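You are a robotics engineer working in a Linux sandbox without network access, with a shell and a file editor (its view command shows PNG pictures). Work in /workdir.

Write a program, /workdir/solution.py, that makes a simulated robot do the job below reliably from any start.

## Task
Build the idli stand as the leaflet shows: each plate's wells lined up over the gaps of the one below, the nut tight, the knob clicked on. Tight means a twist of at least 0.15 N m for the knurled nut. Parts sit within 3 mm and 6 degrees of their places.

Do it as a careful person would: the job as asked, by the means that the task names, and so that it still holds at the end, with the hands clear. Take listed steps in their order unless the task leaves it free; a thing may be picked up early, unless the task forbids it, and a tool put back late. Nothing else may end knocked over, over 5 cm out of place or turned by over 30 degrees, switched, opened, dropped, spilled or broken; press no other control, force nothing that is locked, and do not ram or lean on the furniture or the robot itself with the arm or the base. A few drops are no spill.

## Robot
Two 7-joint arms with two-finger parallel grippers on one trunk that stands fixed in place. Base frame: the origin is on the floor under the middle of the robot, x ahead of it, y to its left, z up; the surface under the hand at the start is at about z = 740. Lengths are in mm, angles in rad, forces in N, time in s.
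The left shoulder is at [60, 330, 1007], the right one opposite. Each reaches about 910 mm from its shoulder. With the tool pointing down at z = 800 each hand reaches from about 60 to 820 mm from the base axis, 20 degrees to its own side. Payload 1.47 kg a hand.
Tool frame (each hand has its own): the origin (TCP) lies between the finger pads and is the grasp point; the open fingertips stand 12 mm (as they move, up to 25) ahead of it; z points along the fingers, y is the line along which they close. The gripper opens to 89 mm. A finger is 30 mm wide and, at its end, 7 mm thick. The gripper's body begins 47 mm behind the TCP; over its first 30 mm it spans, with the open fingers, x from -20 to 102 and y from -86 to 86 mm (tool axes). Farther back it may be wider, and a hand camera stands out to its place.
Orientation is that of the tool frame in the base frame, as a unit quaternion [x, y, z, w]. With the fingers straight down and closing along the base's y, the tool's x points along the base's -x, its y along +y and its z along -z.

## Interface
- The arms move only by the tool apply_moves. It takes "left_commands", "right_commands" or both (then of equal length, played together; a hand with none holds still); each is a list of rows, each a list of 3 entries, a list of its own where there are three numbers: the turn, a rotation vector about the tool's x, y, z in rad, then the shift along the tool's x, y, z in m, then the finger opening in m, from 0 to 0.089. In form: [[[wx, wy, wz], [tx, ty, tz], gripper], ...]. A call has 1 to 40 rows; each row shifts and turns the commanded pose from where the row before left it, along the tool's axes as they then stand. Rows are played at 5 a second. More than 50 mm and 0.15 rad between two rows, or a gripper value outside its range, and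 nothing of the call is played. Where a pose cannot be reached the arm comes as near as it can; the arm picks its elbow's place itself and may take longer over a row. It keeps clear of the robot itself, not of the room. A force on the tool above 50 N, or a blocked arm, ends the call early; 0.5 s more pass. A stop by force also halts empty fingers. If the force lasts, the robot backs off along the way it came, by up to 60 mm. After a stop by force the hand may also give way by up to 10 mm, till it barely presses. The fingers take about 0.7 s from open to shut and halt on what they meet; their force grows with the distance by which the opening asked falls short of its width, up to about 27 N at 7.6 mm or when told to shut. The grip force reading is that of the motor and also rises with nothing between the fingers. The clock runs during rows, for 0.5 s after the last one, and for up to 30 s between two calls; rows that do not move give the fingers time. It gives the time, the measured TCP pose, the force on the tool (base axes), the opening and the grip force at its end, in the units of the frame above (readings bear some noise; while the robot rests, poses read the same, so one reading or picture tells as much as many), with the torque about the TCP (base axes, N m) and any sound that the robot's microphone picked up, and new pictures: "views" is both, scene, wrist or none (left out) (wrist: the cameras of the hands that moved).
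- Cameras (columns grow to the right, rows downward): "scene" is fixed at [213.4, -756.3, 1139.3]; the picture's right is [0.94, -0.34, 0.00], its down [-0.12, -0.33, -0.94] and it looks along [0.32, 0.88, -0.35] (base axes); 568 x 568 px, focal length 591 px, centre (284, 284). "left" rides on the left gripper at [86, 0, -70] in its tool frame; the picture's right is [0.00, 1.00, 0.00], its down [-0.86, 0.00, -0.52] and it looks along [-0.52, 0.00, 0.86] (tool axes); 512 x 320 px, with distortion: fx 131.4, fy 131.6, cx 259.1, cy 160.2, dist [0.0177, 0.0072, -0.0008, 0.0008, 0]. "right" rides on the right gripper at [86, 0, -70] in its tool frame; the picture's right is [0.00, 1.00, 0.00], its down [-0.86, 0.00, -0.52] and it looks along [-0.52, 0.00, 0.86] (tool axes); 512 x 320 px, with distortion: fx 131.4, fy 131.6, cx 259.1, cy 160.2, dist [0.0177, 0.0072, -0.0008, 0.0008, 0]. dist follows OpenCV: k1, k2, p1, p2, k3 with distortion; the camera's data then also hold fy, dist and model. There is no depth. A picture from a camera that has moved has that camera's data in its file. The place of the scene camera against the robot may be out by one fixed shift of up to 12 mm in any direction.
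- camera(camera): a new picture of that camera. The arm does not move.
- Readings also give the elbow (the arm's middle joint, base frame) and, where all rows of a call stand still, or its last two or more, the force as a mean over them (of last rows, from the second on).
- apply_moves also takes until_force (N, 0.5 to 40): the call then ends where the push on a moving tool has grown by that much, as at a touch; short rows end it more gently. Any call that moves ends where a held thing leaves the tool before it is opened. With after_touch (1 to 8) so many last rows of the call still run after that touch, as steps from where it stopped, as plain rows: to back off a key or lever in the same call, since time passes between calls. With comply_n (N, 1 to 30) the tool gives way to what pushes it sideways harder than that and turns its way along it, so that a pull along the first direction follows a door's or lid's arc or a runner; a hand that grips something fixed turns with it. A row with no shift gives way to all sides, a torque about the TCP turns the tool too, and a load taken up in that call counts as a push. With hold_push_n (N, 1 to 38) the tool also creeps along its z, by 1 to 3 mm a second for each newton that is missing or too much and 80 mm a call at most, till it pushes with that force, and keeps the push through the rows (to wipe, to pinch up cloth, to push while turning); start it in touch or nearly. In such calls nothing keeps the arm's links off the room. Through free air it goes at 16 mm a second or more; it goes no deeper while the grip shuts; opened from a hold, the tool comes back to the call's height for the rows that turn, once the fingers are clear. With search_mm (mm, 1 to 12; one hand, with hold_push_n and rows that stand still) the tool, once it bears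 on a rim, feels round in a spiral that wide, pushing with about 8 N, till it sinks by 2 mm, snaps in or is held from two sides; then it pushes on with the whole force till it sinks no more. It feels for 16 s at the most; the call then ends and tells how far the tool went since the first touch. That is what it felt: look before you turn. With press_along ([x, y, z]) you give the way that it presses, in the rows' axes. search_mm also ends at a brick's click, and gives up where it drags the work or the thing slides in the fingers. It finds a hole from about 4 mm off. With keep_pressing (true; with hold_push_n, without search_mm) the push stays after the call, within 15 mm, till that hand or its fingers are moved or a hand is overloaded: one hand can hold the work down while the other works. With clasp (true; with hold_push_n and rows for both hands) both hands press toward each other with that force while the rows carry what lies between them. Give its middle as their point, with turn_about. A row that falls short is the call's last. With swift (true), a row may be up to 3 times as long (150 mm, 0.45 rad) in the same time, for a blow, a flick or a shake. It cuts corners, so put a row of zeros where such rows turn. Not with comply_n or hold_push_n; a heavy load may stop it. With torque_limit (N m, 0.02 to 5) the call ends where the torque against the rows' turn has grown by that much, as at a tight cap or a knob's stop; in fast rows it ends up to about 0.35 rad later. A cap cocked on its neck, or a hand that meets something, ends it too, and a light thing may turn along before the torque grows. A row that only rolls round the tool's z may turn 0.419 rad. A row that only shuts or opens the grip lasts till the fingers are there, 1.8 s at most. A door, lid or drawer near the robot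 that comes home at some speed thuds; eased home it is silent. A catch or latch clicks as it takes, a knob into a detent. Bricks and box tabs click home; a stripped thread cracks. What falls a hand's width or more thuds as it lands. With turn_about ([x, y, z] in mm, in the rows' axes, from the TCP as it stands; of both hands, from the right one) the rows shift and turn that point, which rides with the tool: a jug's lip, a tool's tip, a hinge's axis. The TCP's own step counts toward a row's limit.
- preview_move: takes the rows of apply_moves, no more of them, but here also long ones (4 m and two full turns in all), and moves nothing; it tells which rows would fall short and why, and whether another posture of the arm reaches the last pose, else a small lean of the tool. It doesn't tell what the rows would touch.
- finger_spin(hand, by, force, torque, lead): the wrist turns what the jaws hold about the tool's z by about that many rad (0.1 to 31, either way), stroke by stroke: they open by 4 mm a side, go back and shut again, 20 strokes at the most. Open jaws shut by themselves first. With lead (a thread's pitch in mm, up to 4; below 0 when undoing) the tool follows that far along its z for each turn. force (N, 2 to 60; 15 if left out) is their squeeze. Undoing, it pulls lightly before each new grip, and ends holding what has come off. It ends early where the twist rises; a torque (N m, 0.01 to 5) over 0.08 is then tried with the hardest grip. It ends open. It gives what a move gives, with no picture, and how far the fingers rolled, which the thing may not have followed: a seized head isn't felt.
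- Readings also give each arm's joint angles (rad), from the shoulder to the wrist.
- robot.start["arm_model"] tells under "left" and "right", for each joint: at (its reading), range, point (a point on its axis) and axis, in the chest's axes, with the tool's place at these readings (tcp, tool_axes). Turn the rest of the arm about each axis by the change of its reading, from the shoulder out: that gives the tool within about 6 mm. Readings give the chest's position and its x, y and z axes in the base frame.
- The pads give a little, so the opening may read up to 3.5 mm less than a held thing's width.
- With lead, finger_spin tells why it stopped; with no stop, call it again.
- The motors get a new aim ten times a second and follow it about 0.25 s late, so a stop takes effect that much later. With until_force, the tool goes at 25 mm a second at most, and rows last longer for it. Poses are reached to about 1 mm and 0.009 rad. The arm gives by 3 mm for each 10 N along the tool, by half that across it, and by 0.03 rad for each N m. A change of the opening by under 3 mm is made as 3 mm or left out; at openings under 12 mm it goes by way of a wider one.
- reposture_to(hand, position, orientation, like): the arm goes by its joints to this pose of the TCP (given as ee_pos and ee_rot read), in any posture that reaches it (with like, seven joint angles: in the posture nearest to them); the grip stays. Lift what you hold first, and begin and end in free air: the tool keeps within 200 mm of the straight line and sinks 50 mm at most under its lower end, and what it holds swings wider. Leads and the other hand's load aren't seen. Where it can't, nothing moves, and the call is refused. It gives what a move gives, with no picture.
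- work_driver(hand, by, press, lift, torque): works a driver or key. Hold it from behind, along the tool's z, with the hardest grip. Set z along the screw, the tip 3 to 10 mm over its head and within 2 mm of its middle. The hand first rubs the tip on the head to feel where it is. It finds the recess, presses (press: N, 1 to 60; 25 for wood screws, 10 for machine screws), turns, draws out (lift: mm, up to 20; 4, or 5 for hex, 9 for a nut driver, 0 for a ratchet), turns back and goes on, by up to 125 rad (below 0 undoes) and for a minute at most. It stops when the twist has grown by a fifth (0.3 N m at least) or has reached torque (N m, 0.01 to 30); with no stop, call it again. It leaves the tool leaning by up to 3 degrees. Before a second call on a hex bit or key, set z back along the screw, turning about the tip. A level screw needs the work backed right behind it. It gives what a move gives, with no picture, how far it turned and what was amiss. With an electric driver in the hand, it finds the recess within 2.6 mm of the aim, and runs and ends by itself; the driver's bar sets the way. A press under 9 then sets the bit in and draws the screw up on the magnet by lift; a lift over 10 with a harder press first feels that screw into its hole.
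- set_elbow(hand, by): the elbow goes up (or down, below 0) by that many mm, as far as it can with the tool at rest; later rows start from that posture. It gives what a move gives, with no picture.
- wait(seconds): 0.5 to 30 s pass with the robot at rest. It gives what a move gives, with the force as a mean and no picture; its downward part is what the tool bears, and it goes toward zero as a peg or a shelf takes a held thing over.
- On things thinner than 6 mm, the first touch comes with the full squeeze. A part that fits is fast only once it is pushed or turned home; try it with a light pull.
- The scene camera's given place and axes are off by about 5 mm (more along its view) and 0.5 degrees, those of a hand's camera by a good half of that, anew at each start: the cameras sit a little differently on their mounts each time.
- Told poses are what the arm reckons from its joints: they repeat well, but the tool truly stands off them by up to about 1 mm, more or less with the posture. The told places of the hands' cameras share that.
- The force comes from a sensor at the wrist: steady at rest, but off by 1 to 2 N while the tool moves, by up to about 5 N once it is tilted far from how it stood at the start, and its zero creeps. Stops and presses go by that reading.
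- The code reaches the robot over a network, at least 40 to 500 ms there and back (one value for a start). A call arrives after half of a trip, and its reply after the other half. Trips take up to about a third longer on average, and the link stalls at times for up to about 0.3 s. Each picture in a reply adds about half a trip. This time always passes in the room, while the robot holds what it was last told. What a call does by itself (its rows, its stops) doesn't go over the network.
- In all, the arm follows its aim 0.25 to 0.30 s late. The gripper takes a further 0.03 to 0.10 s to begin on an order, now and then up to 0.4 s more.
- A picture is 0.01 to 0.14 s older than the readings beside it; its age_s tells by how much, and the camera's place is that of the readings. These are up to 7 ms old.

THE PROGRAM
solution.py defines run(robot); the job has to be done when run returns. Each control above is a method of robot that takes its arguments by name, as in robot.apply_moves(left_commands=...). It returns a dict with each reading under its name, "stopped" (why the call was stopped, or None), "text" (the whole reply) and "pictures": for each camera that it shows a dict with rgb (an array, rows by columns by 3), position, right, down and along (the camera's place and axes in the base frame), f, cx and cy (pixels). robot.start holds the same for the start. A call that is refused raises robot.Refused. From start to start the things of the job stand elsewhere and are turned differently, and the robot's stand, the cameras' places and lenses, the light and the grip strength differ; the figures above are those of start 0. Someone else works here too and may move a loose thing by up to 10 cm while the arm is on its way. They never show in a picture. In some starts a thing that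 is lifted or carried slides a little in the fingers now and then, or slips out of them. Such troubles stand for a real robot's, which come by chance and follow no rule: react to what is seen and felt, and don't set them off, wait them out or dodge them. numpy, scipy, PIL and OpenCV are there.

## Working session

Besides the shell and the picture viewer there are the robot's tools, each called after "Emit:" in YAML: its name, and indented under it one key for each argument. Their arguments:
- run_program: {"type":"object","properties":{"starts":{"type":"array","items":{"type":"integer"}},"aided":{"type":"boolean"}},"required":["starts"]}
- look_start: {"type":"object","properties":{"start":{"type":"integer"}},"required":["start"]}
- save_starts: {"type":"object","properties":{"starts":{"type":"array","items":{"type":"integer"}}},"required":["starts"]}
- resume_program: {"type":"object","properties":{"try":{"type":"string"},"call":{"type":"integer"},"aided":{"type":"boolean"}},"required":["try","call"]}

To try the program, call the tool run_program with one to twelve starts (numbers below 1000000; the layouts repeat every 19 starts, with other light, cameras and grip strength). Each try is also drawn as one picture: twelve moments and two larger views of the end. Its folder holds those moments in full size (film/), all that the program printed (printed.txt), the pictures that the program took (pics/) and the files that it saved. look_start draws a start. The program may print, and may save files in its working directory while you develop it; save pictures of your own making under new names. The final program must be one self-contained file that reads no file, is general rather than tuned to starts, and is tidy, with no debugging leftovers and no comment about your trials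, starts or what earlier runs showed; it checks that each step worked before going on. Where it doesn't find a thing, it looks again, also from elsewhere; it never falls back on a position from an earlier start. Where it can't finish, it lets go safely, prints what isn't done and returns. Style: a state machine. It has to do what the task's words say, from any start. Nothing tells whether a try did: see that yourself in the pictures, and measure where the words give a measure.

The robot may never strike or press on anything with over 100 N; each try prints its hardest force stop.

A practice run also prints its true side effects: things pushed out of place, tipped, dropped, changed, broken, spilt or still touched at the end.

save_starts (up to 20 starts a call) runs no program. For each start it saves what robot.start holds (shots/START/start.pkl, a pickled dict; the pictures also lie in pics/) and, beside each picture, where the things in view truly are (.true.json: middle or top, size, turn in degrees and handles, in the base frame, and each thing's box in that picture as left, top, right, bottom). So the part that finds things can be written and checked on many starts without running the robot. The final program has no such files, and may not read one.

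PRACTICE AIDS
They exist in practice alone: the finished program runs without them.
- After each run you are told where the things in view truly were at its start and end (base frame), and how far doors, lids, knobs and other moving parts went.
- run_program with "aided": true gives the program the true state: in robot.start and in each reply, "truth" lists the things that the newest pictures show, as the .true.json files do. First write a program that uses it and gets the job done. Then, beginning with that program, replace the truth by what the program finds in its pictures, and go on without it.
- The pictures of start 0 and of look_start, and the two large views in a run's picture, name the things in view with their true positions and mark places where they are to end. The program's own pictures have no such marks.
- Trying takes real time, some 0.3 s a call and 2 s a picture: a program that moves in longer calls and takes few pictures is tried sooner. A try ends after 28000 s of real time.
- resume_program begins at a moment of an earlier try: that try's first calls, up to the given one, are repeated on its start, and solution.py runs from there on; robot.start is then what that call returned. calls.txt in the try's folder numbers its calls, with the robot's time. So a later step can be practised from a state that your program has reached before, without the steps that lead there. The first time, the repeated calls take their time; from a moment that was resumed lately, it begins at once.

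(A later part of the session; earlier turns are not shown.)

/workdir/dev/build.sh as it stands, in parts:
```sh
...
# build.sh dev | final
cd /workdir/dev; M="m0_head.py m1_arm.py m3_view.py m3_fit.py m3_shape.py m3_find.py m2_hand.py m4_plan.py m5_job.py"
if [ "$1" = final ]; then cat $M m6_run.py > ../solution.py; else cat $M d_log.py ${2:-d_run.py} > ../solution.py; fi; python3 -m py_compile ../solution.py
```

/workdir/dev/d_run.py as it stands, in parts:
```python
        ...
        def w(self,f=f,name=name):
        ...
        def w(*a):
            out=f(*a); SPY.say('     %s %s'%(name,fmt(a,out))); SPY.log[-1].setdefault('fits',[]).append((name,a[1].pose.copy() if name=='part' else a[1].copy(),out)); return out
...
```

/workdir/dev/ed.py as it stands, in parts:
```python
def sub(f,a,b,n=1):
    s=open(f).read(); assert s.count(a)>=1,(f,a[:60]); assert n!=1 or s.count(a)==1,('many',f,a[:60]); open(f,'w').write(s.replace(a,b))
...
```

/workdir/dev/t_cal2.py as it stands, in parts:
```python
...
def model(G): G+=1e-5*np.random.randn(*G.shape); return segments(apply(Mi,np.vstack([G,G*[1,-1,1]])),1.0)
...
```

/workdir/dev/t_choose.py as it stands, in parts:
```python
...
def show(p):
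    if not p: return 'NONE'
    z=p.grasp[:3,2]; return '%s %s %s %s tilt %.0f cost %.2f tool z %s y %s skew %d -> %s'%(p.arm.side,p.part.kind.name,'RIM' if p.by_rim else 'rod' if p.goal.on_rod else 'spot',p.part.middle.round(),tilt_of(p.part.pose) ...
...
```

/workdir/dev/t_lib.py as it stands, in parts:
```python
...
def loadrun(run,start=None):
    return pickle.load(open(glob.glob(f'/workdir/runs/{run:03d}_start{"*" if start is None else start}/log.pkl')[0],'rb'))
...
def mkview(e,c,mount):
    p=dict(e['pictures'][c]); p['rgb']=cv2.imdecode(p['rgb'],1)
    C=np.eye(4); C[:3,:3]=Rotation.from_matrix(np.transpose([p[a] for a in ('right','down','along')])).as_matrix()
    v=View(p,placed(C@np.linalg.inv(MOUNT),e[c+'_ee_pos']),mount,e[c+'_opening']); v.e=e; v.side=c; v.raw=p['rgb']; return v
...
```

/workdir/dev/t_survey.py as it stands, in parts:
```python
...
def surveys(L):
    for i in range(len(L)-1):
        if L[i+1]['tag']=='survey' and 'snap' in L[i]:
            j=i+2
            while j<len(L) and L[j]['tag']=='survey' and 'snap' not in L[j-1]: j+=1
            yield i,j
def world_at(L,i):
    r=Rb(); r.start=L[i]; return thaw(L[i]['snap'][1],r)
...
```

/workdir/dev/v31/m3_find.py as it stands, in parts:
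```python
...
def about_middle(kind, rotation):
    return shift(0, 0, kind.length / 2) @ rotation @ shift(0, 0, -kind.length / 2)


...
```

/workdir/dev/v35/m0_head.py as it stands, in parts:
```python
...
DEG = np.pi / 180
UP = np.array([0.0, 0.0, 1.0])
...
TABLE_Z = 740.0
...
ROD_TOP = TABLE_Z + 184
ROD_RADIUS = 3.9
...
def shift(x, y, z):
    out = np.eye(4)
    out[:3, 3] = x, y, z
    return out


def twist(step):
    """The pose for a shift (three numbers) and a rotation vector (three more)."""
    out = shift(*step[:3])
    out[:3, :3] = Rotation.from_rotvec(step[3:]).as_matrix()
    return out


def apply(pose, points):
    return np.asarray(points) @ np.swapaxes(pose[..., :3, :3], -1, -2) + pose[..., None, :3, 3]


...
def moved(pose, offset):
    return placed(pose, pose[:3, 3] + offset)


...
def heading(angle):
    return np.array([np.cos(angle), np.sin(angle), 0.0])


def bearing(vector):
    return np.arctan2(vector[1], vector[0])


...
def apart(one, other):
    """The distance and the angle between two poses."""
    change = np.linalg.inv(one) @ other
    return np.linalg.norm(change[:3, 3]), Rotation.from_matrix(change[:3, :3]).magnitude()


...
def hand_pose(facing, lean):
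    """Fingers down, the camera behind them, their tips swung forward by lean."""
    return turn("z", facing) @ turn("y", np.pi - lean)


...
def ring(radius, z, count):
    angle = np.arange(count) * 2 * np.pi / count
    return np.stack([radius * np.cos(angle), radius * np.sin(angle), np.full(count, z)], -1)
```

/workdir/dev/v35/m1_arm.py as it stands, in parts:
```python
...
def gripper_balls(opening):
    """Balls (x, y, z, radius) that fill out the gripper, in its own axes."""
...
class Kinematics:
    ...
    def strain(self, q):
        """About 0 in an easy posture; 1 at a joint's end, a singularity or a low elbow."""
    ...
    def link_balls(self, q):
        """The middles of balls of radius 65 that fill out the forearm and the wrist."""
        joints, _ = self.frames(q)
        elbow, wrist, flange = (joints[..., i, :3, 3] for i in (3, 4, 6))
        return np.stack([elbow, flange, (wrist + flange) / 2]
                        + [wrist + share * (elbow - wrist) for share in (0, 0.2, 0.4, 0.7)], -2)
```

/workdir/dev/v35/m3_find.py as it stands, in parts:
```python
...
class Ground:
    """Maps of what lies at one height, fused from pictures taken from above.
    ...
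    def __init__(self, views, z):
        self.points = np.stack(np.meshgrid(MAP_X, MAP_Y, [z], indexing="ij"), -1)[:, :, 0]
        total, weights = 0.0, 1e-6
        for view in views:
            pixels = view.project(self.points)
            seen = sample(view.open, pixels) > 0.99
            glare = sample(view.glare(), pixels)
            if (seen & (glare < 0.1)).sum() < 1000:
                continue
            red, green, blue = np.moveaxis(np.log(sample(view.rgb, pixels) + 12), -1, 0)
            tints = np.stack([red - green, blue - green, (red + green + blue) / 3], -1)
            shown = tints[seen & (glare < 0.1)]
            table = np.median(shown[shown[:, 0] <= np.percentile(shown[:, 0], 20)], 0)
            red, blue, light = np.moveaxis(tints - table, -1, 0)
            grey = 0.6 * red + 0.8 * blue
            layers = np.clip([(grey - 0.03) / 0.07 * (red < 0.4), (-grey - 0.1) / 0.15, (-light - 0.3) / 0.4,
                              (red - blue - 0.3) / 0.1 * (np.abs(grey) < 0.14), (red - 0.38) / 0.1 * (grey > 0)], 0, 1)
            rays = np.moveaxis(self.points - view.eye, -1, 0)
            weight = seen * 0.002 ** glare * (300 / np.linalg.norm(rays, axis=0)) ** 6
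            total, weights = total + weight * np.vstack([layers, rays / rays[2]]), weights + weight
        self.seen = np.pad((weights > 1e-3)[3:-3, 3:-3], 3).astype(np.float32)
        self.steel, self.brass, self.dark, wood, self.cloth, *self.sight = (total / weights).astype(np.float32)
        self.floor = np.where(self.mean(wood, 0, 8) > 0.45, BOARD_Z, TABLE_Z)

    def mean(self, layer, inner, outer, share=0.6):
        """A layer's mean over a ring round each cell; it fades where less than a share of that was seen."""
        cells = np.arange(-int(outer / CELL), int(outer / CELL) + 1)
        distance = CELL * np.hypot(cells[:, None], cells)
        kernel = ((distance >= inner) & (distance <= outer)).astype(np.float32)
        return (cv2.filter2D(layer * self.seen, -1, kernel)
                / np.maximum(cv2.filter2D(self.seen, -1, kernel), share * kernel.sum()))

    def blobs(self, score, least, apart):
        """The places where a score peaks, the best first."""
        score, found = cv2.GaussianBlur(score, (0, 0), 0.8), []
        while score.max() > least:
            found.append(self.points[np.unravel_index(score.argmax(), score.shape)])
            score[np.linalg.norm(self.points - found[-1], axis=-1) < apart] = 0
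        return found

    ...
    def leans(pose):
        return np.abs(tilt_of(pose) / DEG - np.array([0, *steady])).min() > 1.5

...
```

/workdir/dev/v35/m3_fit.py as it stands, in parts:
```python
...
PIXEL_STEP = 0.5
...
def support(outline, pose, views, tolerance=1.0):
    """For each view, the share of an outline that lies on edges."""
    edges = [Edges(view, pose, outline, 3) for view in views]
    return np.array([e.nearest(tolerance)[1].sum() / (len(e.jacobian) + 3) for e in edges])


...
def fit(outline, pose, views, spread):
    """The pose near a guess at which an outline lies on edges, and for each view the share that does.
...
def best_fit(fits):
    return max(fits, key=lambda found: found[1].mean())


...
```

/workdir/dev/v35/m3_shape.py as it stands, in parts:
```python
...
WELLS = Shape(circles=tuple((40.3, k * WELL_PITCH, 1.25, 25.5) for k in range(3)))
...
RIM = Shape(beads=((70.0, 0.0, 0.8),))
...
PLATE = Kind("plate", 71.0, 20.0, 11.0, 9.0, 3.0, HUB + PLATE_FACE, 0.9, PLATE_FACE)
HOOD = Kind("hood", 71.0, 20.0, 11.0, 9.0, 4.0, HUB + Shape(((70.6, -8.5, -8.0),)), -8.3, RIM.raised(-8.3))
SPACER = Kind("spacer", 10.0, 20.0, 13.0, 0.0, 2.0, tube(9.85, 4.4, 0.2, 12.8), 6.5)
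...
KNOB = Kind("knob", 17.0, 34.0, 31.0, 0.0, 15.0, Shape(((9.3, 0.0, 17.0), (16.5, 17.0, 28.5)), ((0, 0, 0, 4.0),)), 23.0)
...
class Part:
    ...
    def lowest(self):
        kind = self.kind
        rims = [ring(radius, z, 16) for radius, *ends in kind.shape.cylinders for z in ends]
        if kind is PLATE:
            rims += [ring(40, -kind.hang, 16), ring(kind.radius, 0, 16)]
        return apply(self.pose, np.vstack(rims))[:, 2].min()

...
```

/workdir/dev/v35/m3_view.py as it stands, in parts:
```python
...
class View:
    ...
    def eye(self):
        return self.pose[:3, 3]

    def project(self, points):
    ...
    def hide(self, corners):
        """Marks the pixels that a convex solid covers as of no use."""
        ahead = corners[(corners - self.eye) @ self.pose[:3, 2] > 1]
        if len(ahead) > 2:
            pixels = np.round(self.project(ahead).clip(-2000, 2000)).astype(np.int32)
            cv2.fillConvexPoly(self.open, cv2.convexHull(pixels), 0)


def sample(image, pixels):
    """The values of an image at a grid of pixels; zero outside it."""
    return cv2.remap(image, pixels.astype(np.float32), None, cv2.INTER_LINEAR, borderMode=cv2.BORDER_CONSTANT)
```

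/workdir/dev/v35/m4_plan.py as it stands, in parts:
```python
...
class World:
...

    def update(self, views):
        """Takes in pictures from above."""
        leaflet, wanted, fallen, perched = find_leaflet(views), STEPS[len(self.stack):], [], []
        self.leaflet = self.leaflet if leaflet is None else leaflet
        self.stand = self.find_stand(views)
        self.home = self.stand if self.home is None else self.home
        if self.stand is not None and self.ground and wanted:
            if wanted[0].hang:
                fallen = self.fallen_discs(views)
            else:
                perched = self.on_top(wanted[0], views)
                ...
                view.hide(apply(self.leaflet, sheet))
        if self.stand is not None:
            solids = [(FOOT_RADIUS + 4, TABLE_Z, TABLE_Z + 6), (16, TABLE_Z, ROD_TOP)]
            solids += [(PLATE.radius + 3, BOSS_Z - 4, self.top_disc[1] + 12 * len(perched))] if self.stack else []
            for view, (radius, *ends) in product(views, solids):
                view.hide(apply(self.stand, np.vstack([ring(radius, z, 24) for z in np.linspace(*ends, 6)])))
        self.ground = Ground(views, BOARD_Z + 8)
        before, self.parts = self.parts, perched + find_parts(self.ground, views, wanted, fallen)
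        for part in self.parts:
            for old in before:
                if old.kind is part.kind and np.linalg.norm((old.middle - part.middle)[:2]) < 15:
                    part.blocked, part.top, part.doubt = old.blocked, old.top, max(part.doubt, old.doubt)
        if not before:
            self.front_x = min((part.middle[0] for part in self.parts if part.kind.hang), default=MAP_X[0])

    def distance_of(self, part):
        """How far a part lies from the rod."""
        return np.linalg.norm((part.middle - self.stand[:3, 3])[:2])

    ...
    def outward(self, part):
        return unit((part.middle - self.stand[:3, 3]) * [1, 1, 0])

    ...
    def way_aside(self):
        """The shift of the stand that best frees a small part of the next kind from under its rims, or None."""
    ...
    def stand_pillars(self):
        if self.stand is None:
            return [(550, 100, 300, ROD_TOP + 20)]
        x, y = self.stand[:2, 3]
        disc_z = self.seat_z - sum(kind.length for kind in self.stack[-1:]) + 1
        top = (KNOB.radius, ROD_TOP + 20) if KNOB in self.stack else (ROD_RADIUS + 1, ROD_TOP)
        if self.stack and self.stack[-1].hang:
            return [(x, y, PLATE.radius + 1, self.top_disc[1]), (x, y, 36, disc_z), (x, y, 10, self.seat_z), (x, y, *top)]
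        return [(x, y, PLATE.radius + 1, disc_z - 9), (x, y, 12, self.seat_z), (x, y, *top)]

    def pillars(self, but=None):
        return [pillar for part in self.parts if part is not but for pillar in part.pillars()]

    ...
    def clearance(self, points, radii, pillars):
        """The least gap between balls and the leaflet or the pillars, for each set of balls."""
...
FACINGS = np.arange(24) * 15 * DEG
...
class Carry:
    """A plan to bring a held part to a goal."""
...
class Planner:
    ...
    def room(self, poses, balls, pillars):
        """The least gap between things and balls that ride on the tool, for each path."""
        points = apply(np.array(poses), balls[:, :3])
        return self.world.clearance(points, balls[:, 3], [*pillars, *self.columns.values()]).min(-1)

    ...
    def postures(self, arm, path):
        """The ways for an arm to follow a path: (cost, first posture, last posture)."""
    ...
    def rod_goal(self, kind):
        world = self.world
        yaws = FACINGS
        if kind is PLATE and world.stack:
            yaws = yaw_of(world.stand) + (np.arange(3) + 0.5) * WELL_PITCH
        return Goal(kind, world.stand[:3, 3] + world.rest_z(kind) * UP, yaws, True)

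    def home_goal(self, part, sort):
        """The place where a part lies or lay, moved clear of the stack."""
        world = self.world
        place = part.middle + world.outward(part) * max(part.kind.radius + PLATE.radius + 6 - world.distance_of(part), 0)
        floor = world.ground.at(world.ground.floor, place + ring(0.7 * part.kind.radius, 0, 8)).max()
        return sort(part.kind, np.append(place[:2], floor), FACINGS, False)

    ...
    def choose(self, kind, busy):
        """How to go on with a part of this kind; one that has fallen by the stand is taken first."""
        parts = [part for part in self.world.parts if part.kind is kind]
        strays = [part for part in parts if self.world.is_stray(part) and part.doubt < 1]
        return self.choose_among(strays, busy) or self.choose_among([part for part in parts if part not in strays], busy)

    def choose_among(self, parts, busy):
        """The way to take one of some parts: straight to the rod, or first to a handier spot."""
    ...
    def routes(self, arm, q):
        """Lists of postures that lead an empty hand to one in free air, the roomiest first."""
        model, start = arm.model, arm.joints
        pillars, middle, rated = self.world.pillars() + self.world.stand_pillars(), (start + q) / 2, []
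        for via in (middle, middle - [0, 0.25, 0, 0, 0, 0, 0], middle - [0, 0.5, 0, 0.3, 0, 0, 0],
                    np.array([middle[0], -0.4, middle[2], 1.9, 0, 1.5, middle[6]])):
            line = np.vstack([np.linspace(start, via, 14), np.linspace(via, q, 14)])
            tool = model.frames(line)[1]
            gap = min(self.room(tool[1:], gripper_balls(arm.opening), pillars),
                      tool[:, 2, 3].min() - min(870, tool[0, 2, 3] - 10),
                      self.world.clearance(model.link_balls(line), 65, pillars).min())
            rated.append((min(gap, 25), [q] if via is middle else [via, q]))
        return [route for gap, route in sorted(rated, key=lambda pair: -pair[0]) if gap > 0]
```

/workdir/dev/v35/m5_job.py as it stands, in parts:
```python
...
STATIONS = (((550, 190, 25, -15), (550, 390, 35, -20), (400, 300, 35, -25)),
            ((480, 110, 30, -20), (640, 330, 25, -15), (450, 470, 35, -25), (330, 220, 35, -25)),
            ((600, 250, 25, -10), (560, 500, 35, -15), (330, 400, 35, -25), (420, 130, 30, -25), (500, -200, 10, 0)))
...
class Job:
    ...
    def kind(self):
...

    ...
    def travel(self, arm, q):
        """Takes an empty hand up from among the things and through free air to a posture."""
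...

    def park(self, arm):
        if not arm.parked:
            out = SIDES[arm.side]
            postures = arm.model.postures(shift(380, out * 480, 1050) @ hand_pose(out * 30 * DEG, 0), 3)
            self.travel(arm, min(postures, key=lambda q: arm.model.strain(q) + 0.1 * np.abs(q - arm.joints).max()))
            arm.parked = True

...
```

```bash
cd /workdir/dev; cat > /tmp/e1.py <<'E'
import sys; sys.path.insert(0,'.')
from ed import *
sub('m4_plan.py','''    def update(self, views):
        """Takes in pictures from above."""
''','''    def peeping(self, views):
        """The spacers, not found otherwise, of which a sliver shows from under the stack's rims."""
        ground, stand = Ground(views, TABLE_Z + 11), self.stand[:3, 3]
        at_rims = np.abs(np.linalg.norm((ground.points - stand)[..., :2], axis=-1) - PLATE.radius) < 11
        parts = [Part(SPACER, shift(*stand + (PLATE.radius - 3) * heading(bearing(place - stand)) + TABLE_Z * UP))
                 for place in ground.blobs(ground.mean(ground.brass, 0, 4) * at_rims, 0.08, 25)]
        return [part for part in parts
                if all(np.linalg.norm((part.middle - other.middle)[:2]) > 30 for other in self.parts)]

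    def update(self, views):
        """Takes in pictures from above."""
''')
sub('m4_plan.py','''        for part in self.parts:
            for old in before:
''','''        found = sum(part.kind is SPACER for part in self.parts)
        if self.stand is not None and self.stack and found < wanted.count(SPACER):
            self.parts += self.peeping(views)
        for part in self.parts:
            for old in before:
''')
sub('m5_job.py','''            postures = arm.model.postures(shift(380, out * 480, 1050) @ hand_pose(out * 30 * DEG, 0), 3)
            self.travel(arm, min(postures, key=lambda q: arm.model.strain(q) + 0.1 * np.abs(q - arm.joints).max()))
''','''            postures = arm.model.postures(shift(380, out * 480, 1050) @ hand_pose(out * 30 * DEG, 0), 2)
            self.travel(arm, max(postures, key=lambda q: out * arm.model.link_balls(q)[0, 1]))
''')
sub('m5_job.py','''    def park(self, arm):
''','''    def park(self, arm):
        """Takes an arm to its own side of the table, with the elbow out of the other's way."""
''')
sub('m4_plan.py','''            gap = min(self.room(tool[1:], gripper_balls(arm.opening), pillars),
                      tool[:, 2, 3].min() - min(870, tool[0, 2, 3] - 10),
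                      self.world.clearance(model.link_balls(line), 65, pillars).min())
            rated.append((min(gap, 25), [q] if via is middle else [via, q]))
        return [route for gap, route in sorted(rated, key=lambda pair: -pair[0]) if gap > 0]
''','''            gaps = np.min([self.room(tool[:, None], gripper_balls(arm.opening), pillars),
                           tool[:, 2, 3] - min(870, tool[0, 2, 3] - 10),
                           self.world.clearance(model.link_balls(line), 65, pillars)], 0)
            if gaps[1:].min() > min(gaps[0] - 1, 0):
                rated.append((min(gaps[1:].min(), 25), [q] if via is middle else [via, q]))
        return [route for _, route in sorted(rated, key=lambda pair: -pair[0])]
''')
E
python3 /tmp/e1.py; awk 'length>120 {print FILENAME":"FNR": "$0}' m[0-9]*.py
```

```text
m3_find.py:111:     return np.sort(support(RIM, rim, views))[1:].mean(), support(WELLS, plate, close).max(), Part(PLATE, plate), Part(HOOD, hood)
m3_find.py:162:     discs = [hood if n == 0 and (wells < 0.45 or PLATE not in wanted) else plate for n, (wells, plate, hood) in enumerate(best)]
m3_find.py:230:                 for tilt in tilts for way in np.arange(0, 360, 25 + 600 / min(tilt, 183 - tilt)) * DEG for place in places]
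m3_find.py:234:     known = fit(kind.shape, part.pose, views, [2, 2, 2, 0.05 * (part.lying or leans(part.pose)), 0.05 * leans(part.pose), 0])
m3_find.py:260:     slid = best_fit(fit(kind.shape, expected @ about_middle(kind, twist(np.r_[0, 0, 0, angle * closing])), [view], spread)
m3_fit.py:29:         self.places = (self.offsets + PIXEL_STEP * (after - before) / np.maximum(4 * here - 2 * before - 2 * after, 1e-6))[seen]
m3_fit.py:55:         steps = np.vstack([best, best[dice.integers(len(best), size=1500)] + scale * spread * dice.normal(size=(1500, 6))])
m3_fit.py:78:         step = spread * np.linalg.solve(weighted @ jacobian + np.eye(6), weighted @ offset - total / np.maximum(spread, 1e-9))
m4_plan.py:79:             if other is not part and not (other.kind.hang or other.measured) and np.linalg.norm(other.middle - part.middle) < 80:
m4_plan.py:115:             pose, shown = best_fit(fit(kind.shape, self.stand @ guess, close, [6, 6, 3, 0.08, 0.08, 0]) for guess in guesses)
m4_plan.py:202:             return [(x, y, PLATE.radius + 1, self.top_disc[1]), (x, y, 36, disc_z), (x, y, 10, self.seat_z), (x, y, *top)]
m4_plan.py:526:                 plans.append(Carry(risk + cost + 0.05 * apart(tool, last)[1] + apart(keys[-1], way[0])[0] / 600, keys, way))
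m4_plan.py:580:         place = part.middle + world.outward(part) * max(part.kind.radius + PLATE.radius + 6 - world.distance_of(part), 0)
m4_plan.py:586:         goals = [sort(part.kind, spot, FACINGS, False) for spot in sorted(self.world.spots, key=lambda spot: np.hypot(*spot[:2]))]
m4_plan.py:587:         things = [(x, y, radius, np.inf) for x, y, radius, _ in self.world.pillars(but=part) + self.world.stand_pillars()]
m4_plan.py:625:         return self.choose_among(strays, busy) or self.choose_among([part for part in parts if part not in strays], busy)
m4_plan.py:662:         eye, round_it = stand + 150 * heading(direction) + 1070 * UP, stand + np.vstack([ring(far, 780, 12) for far in (50, 130)])
m4_plan.py:665:         shares = [sample(view.open, view.project(apply(view.tool @ np.linalg.inv(tool), round_it))[None]).mean() for tool in tools]
m4_plan.py:667:                    for tool, share in zip(tools, shares) if share > 0.6 and self.room([tool], gripper_balls(89), []) > 30
m5_job.py:232:         if self.world.stand is None or self.world.leaflet is None and not self.world.stack and self.surveys < len(STATIONS):
m5_job.py:325:             outline = [ring(self.kind.radius + 1.5, z, 24) for z in (-self.kind.hang * (self.kind is HOOD), self.kind.length)]
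m5_job.py:326:             view.hide(apply(view.tool @ self.hold, np.vstack(outline + [ring(self.kind.radius - 12, -self.kind.hang, 24)])))
m5_job.py:450:         tool = self.reach_top([[moved(tool, 75 * UP + 80 * inward), moved(tool, 24 * UP + 12 * inward), tool] for tool in tools])
m5_job.py:558:         steps += [self.abandon, self.let_go] + [partial(self.park, arm) for arm in sorted(self.arms, key=lambda arm: arm is not self.arm)]
```

```bash
cd /workdir/dev; cat > /tmp/e2.py <<'E'
import sys; sys.path.insert(0,'.')
from ed import *
f='m3_find.py'
sub(f,'''    return np.sort(support(RIM, rim, views))[1:].mean(), support(WELLS, plate, close).max(), Part(PLATE, plate), Part(HOOD, hood)
''','''    shown = np.sort(support(RIM, rim, views))[1:].mean()
    return shown, support(WELLS, plate, close).max(), Part(PLATE, plate), Part(HOOD, hood)
''')
sub(f,'''PLATE not in wanted) else plate for n, (wells, plate, hood) in enumerate(best)]''','''PLATE not in wanted) else plate
             for n, (wells, plate, hood) in enumerate(best)]''')
sub(f,'''                for tilt in tilts for way in np.arange(0, 360, 25 + 600 / min(tilt, 183 - tilt)) * DEG for place in places]''',
'''                for tilt in tilts for way in np.arange(0, 360, 25 + 600 / min(tilt, 183 - tilt)) * DEG
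                for place in places]''')
sub(f,'''    known = fit(kind.shape, part.pose, views, [2, 2, 2, 0.05 * (part.lying or leans(part.pose)), 0.05 * leans(part.pose), 0])
''','''    leaning = leans(part.pose)
    known = fit(kind.shape, part.pose, views, [2, 2, 2, 0.05 * (part.lying or leaning), 0.05 * leaning, 0])
''')
sub(f,'''    slid = best_fit(fit(kind.shape, expected @ about_middle(kind, twist(np.r_[0, 0, 0, angle * closing])), [view], spread)
                    for angle in np.arange(-16, 17, 8) * DEG)
''','''    swings = [twist(np.r_[0, 0, 0, angle * DEG * closing]) for angle in range(-16, 17, 8)]
    slid = best_fit(fit(kind.shape, expected @ about_middle(kind, swung), [view], spread) for swung in swings)
''')
f='m3_fit.py'
sub(f,'''        self.places = (self.offsets + PIXEL_STEP * (after - before) / np.maximum(4 * here - 2 * before - 2 * after, 1e-6))[seen]
''','''        bend = np.maximum(4 * here - 2 * before - 2 * after, 1e-6)
        self.places = (self.offsets + PIXEL_STEP * (after - before) / bend)[seen]
''')
sub(f,'''        steps = np.vstack([best, best[dice.integers(len(best), size=1500)] + scale * spread * dice.normal(size=(1500, 6))])
''','''        draws = best[dice.integers(len(best), size=1500)] + scale * spread * dice.normal(size=(1500, 6))
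        steps = np.vstack([best, draws])
''')
sub(f,'''        step = spread * np.linalg.solve(weighted @ jacobian + np.eye(6), weighted @ offset - total / np.maximum(spread, 1e-9))
''','''        pull = weighted @ offset - total / np.maximum(spread, 1e-9)
        step = spread * np.linalg.solve(weighted @ jacobian + np.eye(6), pull)
''')
f='m4_plan.py'
sub(f,'''            if other is not part and not (other.kind.hang or other.measured) and np.linalg.norm(other.middle - part.middle) < 80:
''','''            near = other is not part and np.linalg.norm(other.middle - part.middle) < 80
            if near and not (other.kind.hang or other.measured):
''')
sub(f,'''            pose, shown = best_fit(fit(kind.shape, self.stand @ guess, close, [6, 6, 3, 0.08, 0.08, 0]) for guess in guesses)
''','''            pose, shown = best_fit(fit(kind.shape, self.stand @ guess, close, [6, 6, 3, 0.08, 0.08, 0])
                                   for guess in guesses)
''')
sub(f,'''        top = (KNOB.radius, ROD_TOP + 20) if KNOB in self.stack else (ROD_RADIUS + 1, ROD_TOP)
''','''        rod = (x, y, KNOB.radius, ROD_TOP + 20) if KNOB in self.stack else (x, y, ROD_RADIUS + 1, ROD_TOP)
''')
sub(f,'''(x, y, 10, self.seat_z), (x, y, *top)]''','''(x, y, 10, self.seat_z), rod]''')
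sub(f,'''(x, y, 12, self.seat_z), (x, y, *top)]''','''(x, y, 12, self.seat_z), rod]''')
sub(f,'''                plans.append(Carry(risk + cost + 0.05 * apart(tool, last)[1] + apart(keys[-1], way[0])[0] / 600, keys, way))
''','''                detour = 0.05 * apart(tool, last)[1] + apart(keys[-1], way[0])[0] / 600
                plans.append(Carry(risk + cost + detour, keys, way))
''')
sub(f,'''        place = part.middle + world.outward(part) * max(part.kind.radius + PLATE.radius + 6 - world.distance_of(part), 0)
''','''        overlap = max(part.kind.radius + PLATE.radius + 6 - world.distance_of(part), 0)
        place = part.middle + overlap * world.outward(part)
''')
sub(f,'''        goals = [sort(part.kind, spot, FACINGS, False) for spot in sorted(self.world.spots, key=lambda spot: np.hypot(*spot[:2]))]
        things = [(x, y, radius, np.inf) for x, y, radius, _ in self.world.pillars(but=part) + self.world.stand_pillars()]
        return [goal for goal in goals + [self.home_goal(part, sort)]
                if self.world.clearance(''','''        world = self.world
        spots = sorted(world.spots, key=lambda spot: np.hypot(*spot[:2]))
        goals = [sort(part.kind, spot, FACINGS, False) for spot in spots] + [self.home_goal(part, sort)]
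        things = [(x, y, radius, np.inf) for x, y, radius, _ in world.pillars(but=part) + world.stand_pillars()]
        return [goal for goal in goals if world.clearance(''')
sub(f,'''        return self.choose_among(strays, busy) or self.choose_among([part for part in parts if part not in strays], busy)
''','''        others = [part for part in parts if part not in strays]
        return self.choose_among(strays, busy) or self.choose_among(others, busy)
''')
sub(f,'''        eye, round_it = stand + 150 * heading(direction) + 1070 * UP, stand + np.vstack([ring(far, 780, 12) for far in (50, 130)])
''','''        eye = stand + 150 * heading(direction) + 1070 * UP
        round_it = stand + np.vstack([ring(far, 780, 12) for far in (50, 130)])
''')
sub(f,'''        shares = [sample(view.open, view.project(apply(view.tool @ np.linalg.inv(tool), round_it))[None]).mean() for tool in tools]
''','''        shares = [sample(view.open, view.project(apply(view.tool @ np.linalg.inv(tool), round_it))[None]).mean()
                  for tool in tools]
''')
sub(f,'''                   for tool, share in zip(tools, shares) if share > 0.6 and self.room([tool], gripper_balls(89), []) > 30
''','''                   for tool, share in zip(tools, shares)
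                   if share > 0.6 and self.room([tool], gripper_balls(89), []) > 30
''')
f='m5_job.py'
sub(f,'''        if self.world.stand is None or self.world.leaflet is None and not self.world.stack and self.surveys < len(STATIONS):
''','''        no_leaflet = self.world.leaflet is None and not self.world.stack and self.surveys < len(STATIONS)
        if self.world.stand is None or no_leaflet:
''')
sub(f,'''        for view in views:
            outline = [ring(self.kind.radius + 1.5, z, 24) for z in (-self.kind.hang * (self.kind is HOOD), self.kind.length)]
            view.hide(apply(view.tool @ self.hold, np.vstack(outline + [ring(self.kind.radius - 12, -self.kind.hang, 24)])))
''','''        kind = self.kind
        outline = [ring(kind.radius + 1.5, z, 24) for z in (-kind.hang * (kind is HOOD), kind.length)]
        for view in views:
            view.hide(apply(view.tool @ self.hold, np.vstack(outline + [ring(kind.radius - 12, -kind.hang, 24)])))
''')
sub(f,'''moved(tool, 24 * UP + 12 * inward), tool] for tool in tools])''','''moved(tool, 24 * UP + 12 * inward), tool]
                               for tool in tools])''')
sub(f,'''        steps += [self.abandon, self.let_go] + [partial(self.park, arm) for arm in sorted(self.arms, key=lambda arm: arm is not self.arm)]
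''','''        steps += [self.abandon, self.let_go]
        steps += [partial(self.park, arm) for arm in sorted(self.arms, key=lambda arm: arm is not self.arm)]
''')
E
python3 /tmp/e2.py; awk 'length>120 {print FILENAME":"FNR": "$0}' m[0-9]*.py; export OMP_NUM_THREADS=1; cat > t_tmp.py <<'E'
from t_survey import *
from t_choose import show
L=loadrun(35,181); M=L[0]['mounts']
for c in (463,515,566):
    i,j=[s for s in surveys(L) if s[0]>=c][0]; job=world_at(L,i); w=job.world
    V=[mkview(e,s,M[s]) for e in L[i+1:j] for s in e.get('pictures',{}) if s!='scene']; w.update(V)
    t=time.time(); print([(p.kind.name,p.middle) for p in w.parts if p.kind is SPACER], show(job.planner.choose(SPACER,job.arm)), w.way_aside(), time.time()-t)
a=job.arms[0]; a.reply=L[i]; print(job.planner.routes(a,a.model.postures(shift(500,100,1030)@hand_pose(0,0),1)[0]))
E
python3 t_tmp.py
```

```text
m4_plan.py:594:         return [goal for goal in goals if world.clearance(goal.position[None], max(part.kind.radius + 2, 40), things) > -6]
[('spacer', array([722.5 ,  27.17, 746.5 ]))] NONE [-32.84  -8.8    0.  ] 7.015354871749878
[('spacer', array([722.6,  27.2, 746.5]))] NONE [-32.84  -8.8    0.  ] 7.5729711055755615
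[('spacer', array([722.41,  27.11, 746.5 ]))] NONE [-32.84  -8.8    0.  ] 6.984806299209595
[[array([-0.39,  0.1 ,  0.92,  1.79, -0.08,  1.3 , -2.6 ])], [array([ 0.11, -0.54,  0.07,  1.99, -0.27,  1.39, -2.6 ]), array([-0.39,  0.1 ,  0.92,  1.79, -0.08,  1.3 , -2.6 ])], [array([ 0.11, -0.79,  0.07,  1.69, -0.27,  1.39, -2.6 ]), array([-0.39,  0.1 ,  0.92,  1.79, -0.08,  1.3 , -2.6 ])], [array([ 0.11, -0.4 ,  0.07,  1.9 ,  0.  ,  1.5 , -2.6 ]), array([-0.39,  0.1 ,  0.92,  1.79, -0.08,  1.3 , -2.6 ])]]
```

```bash
cd /workdir/dev; cat > /tmp/e3.py <<'E'
import sys; sys.path.insert(0,'.')
from ed import *
sub('m4_plan.py','''        return [goal for goal in goals if world.clearance(goal.position[None], max(part.kind.radius + 2, 40), things) > -6]
''','''        return [goal for goal in goals
                if world.clearance(goal.position[None], max(part.kind.radius + 2, 40), things) > -6]
''')
E
python3 /tmp/e3.py; mkdir -p v38; cp m[0-9]*.py v38/; ./build.sh dev; tail -3 ../solution.py
```

```text
    except Exception:
        import traceback; print(traceback.format_exc()[-90:]); SPY.say(traceback.format_exc())
    SPY.log[0]['mounts']={a.side:a.mount for a in job.arms}; robot.save()
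```

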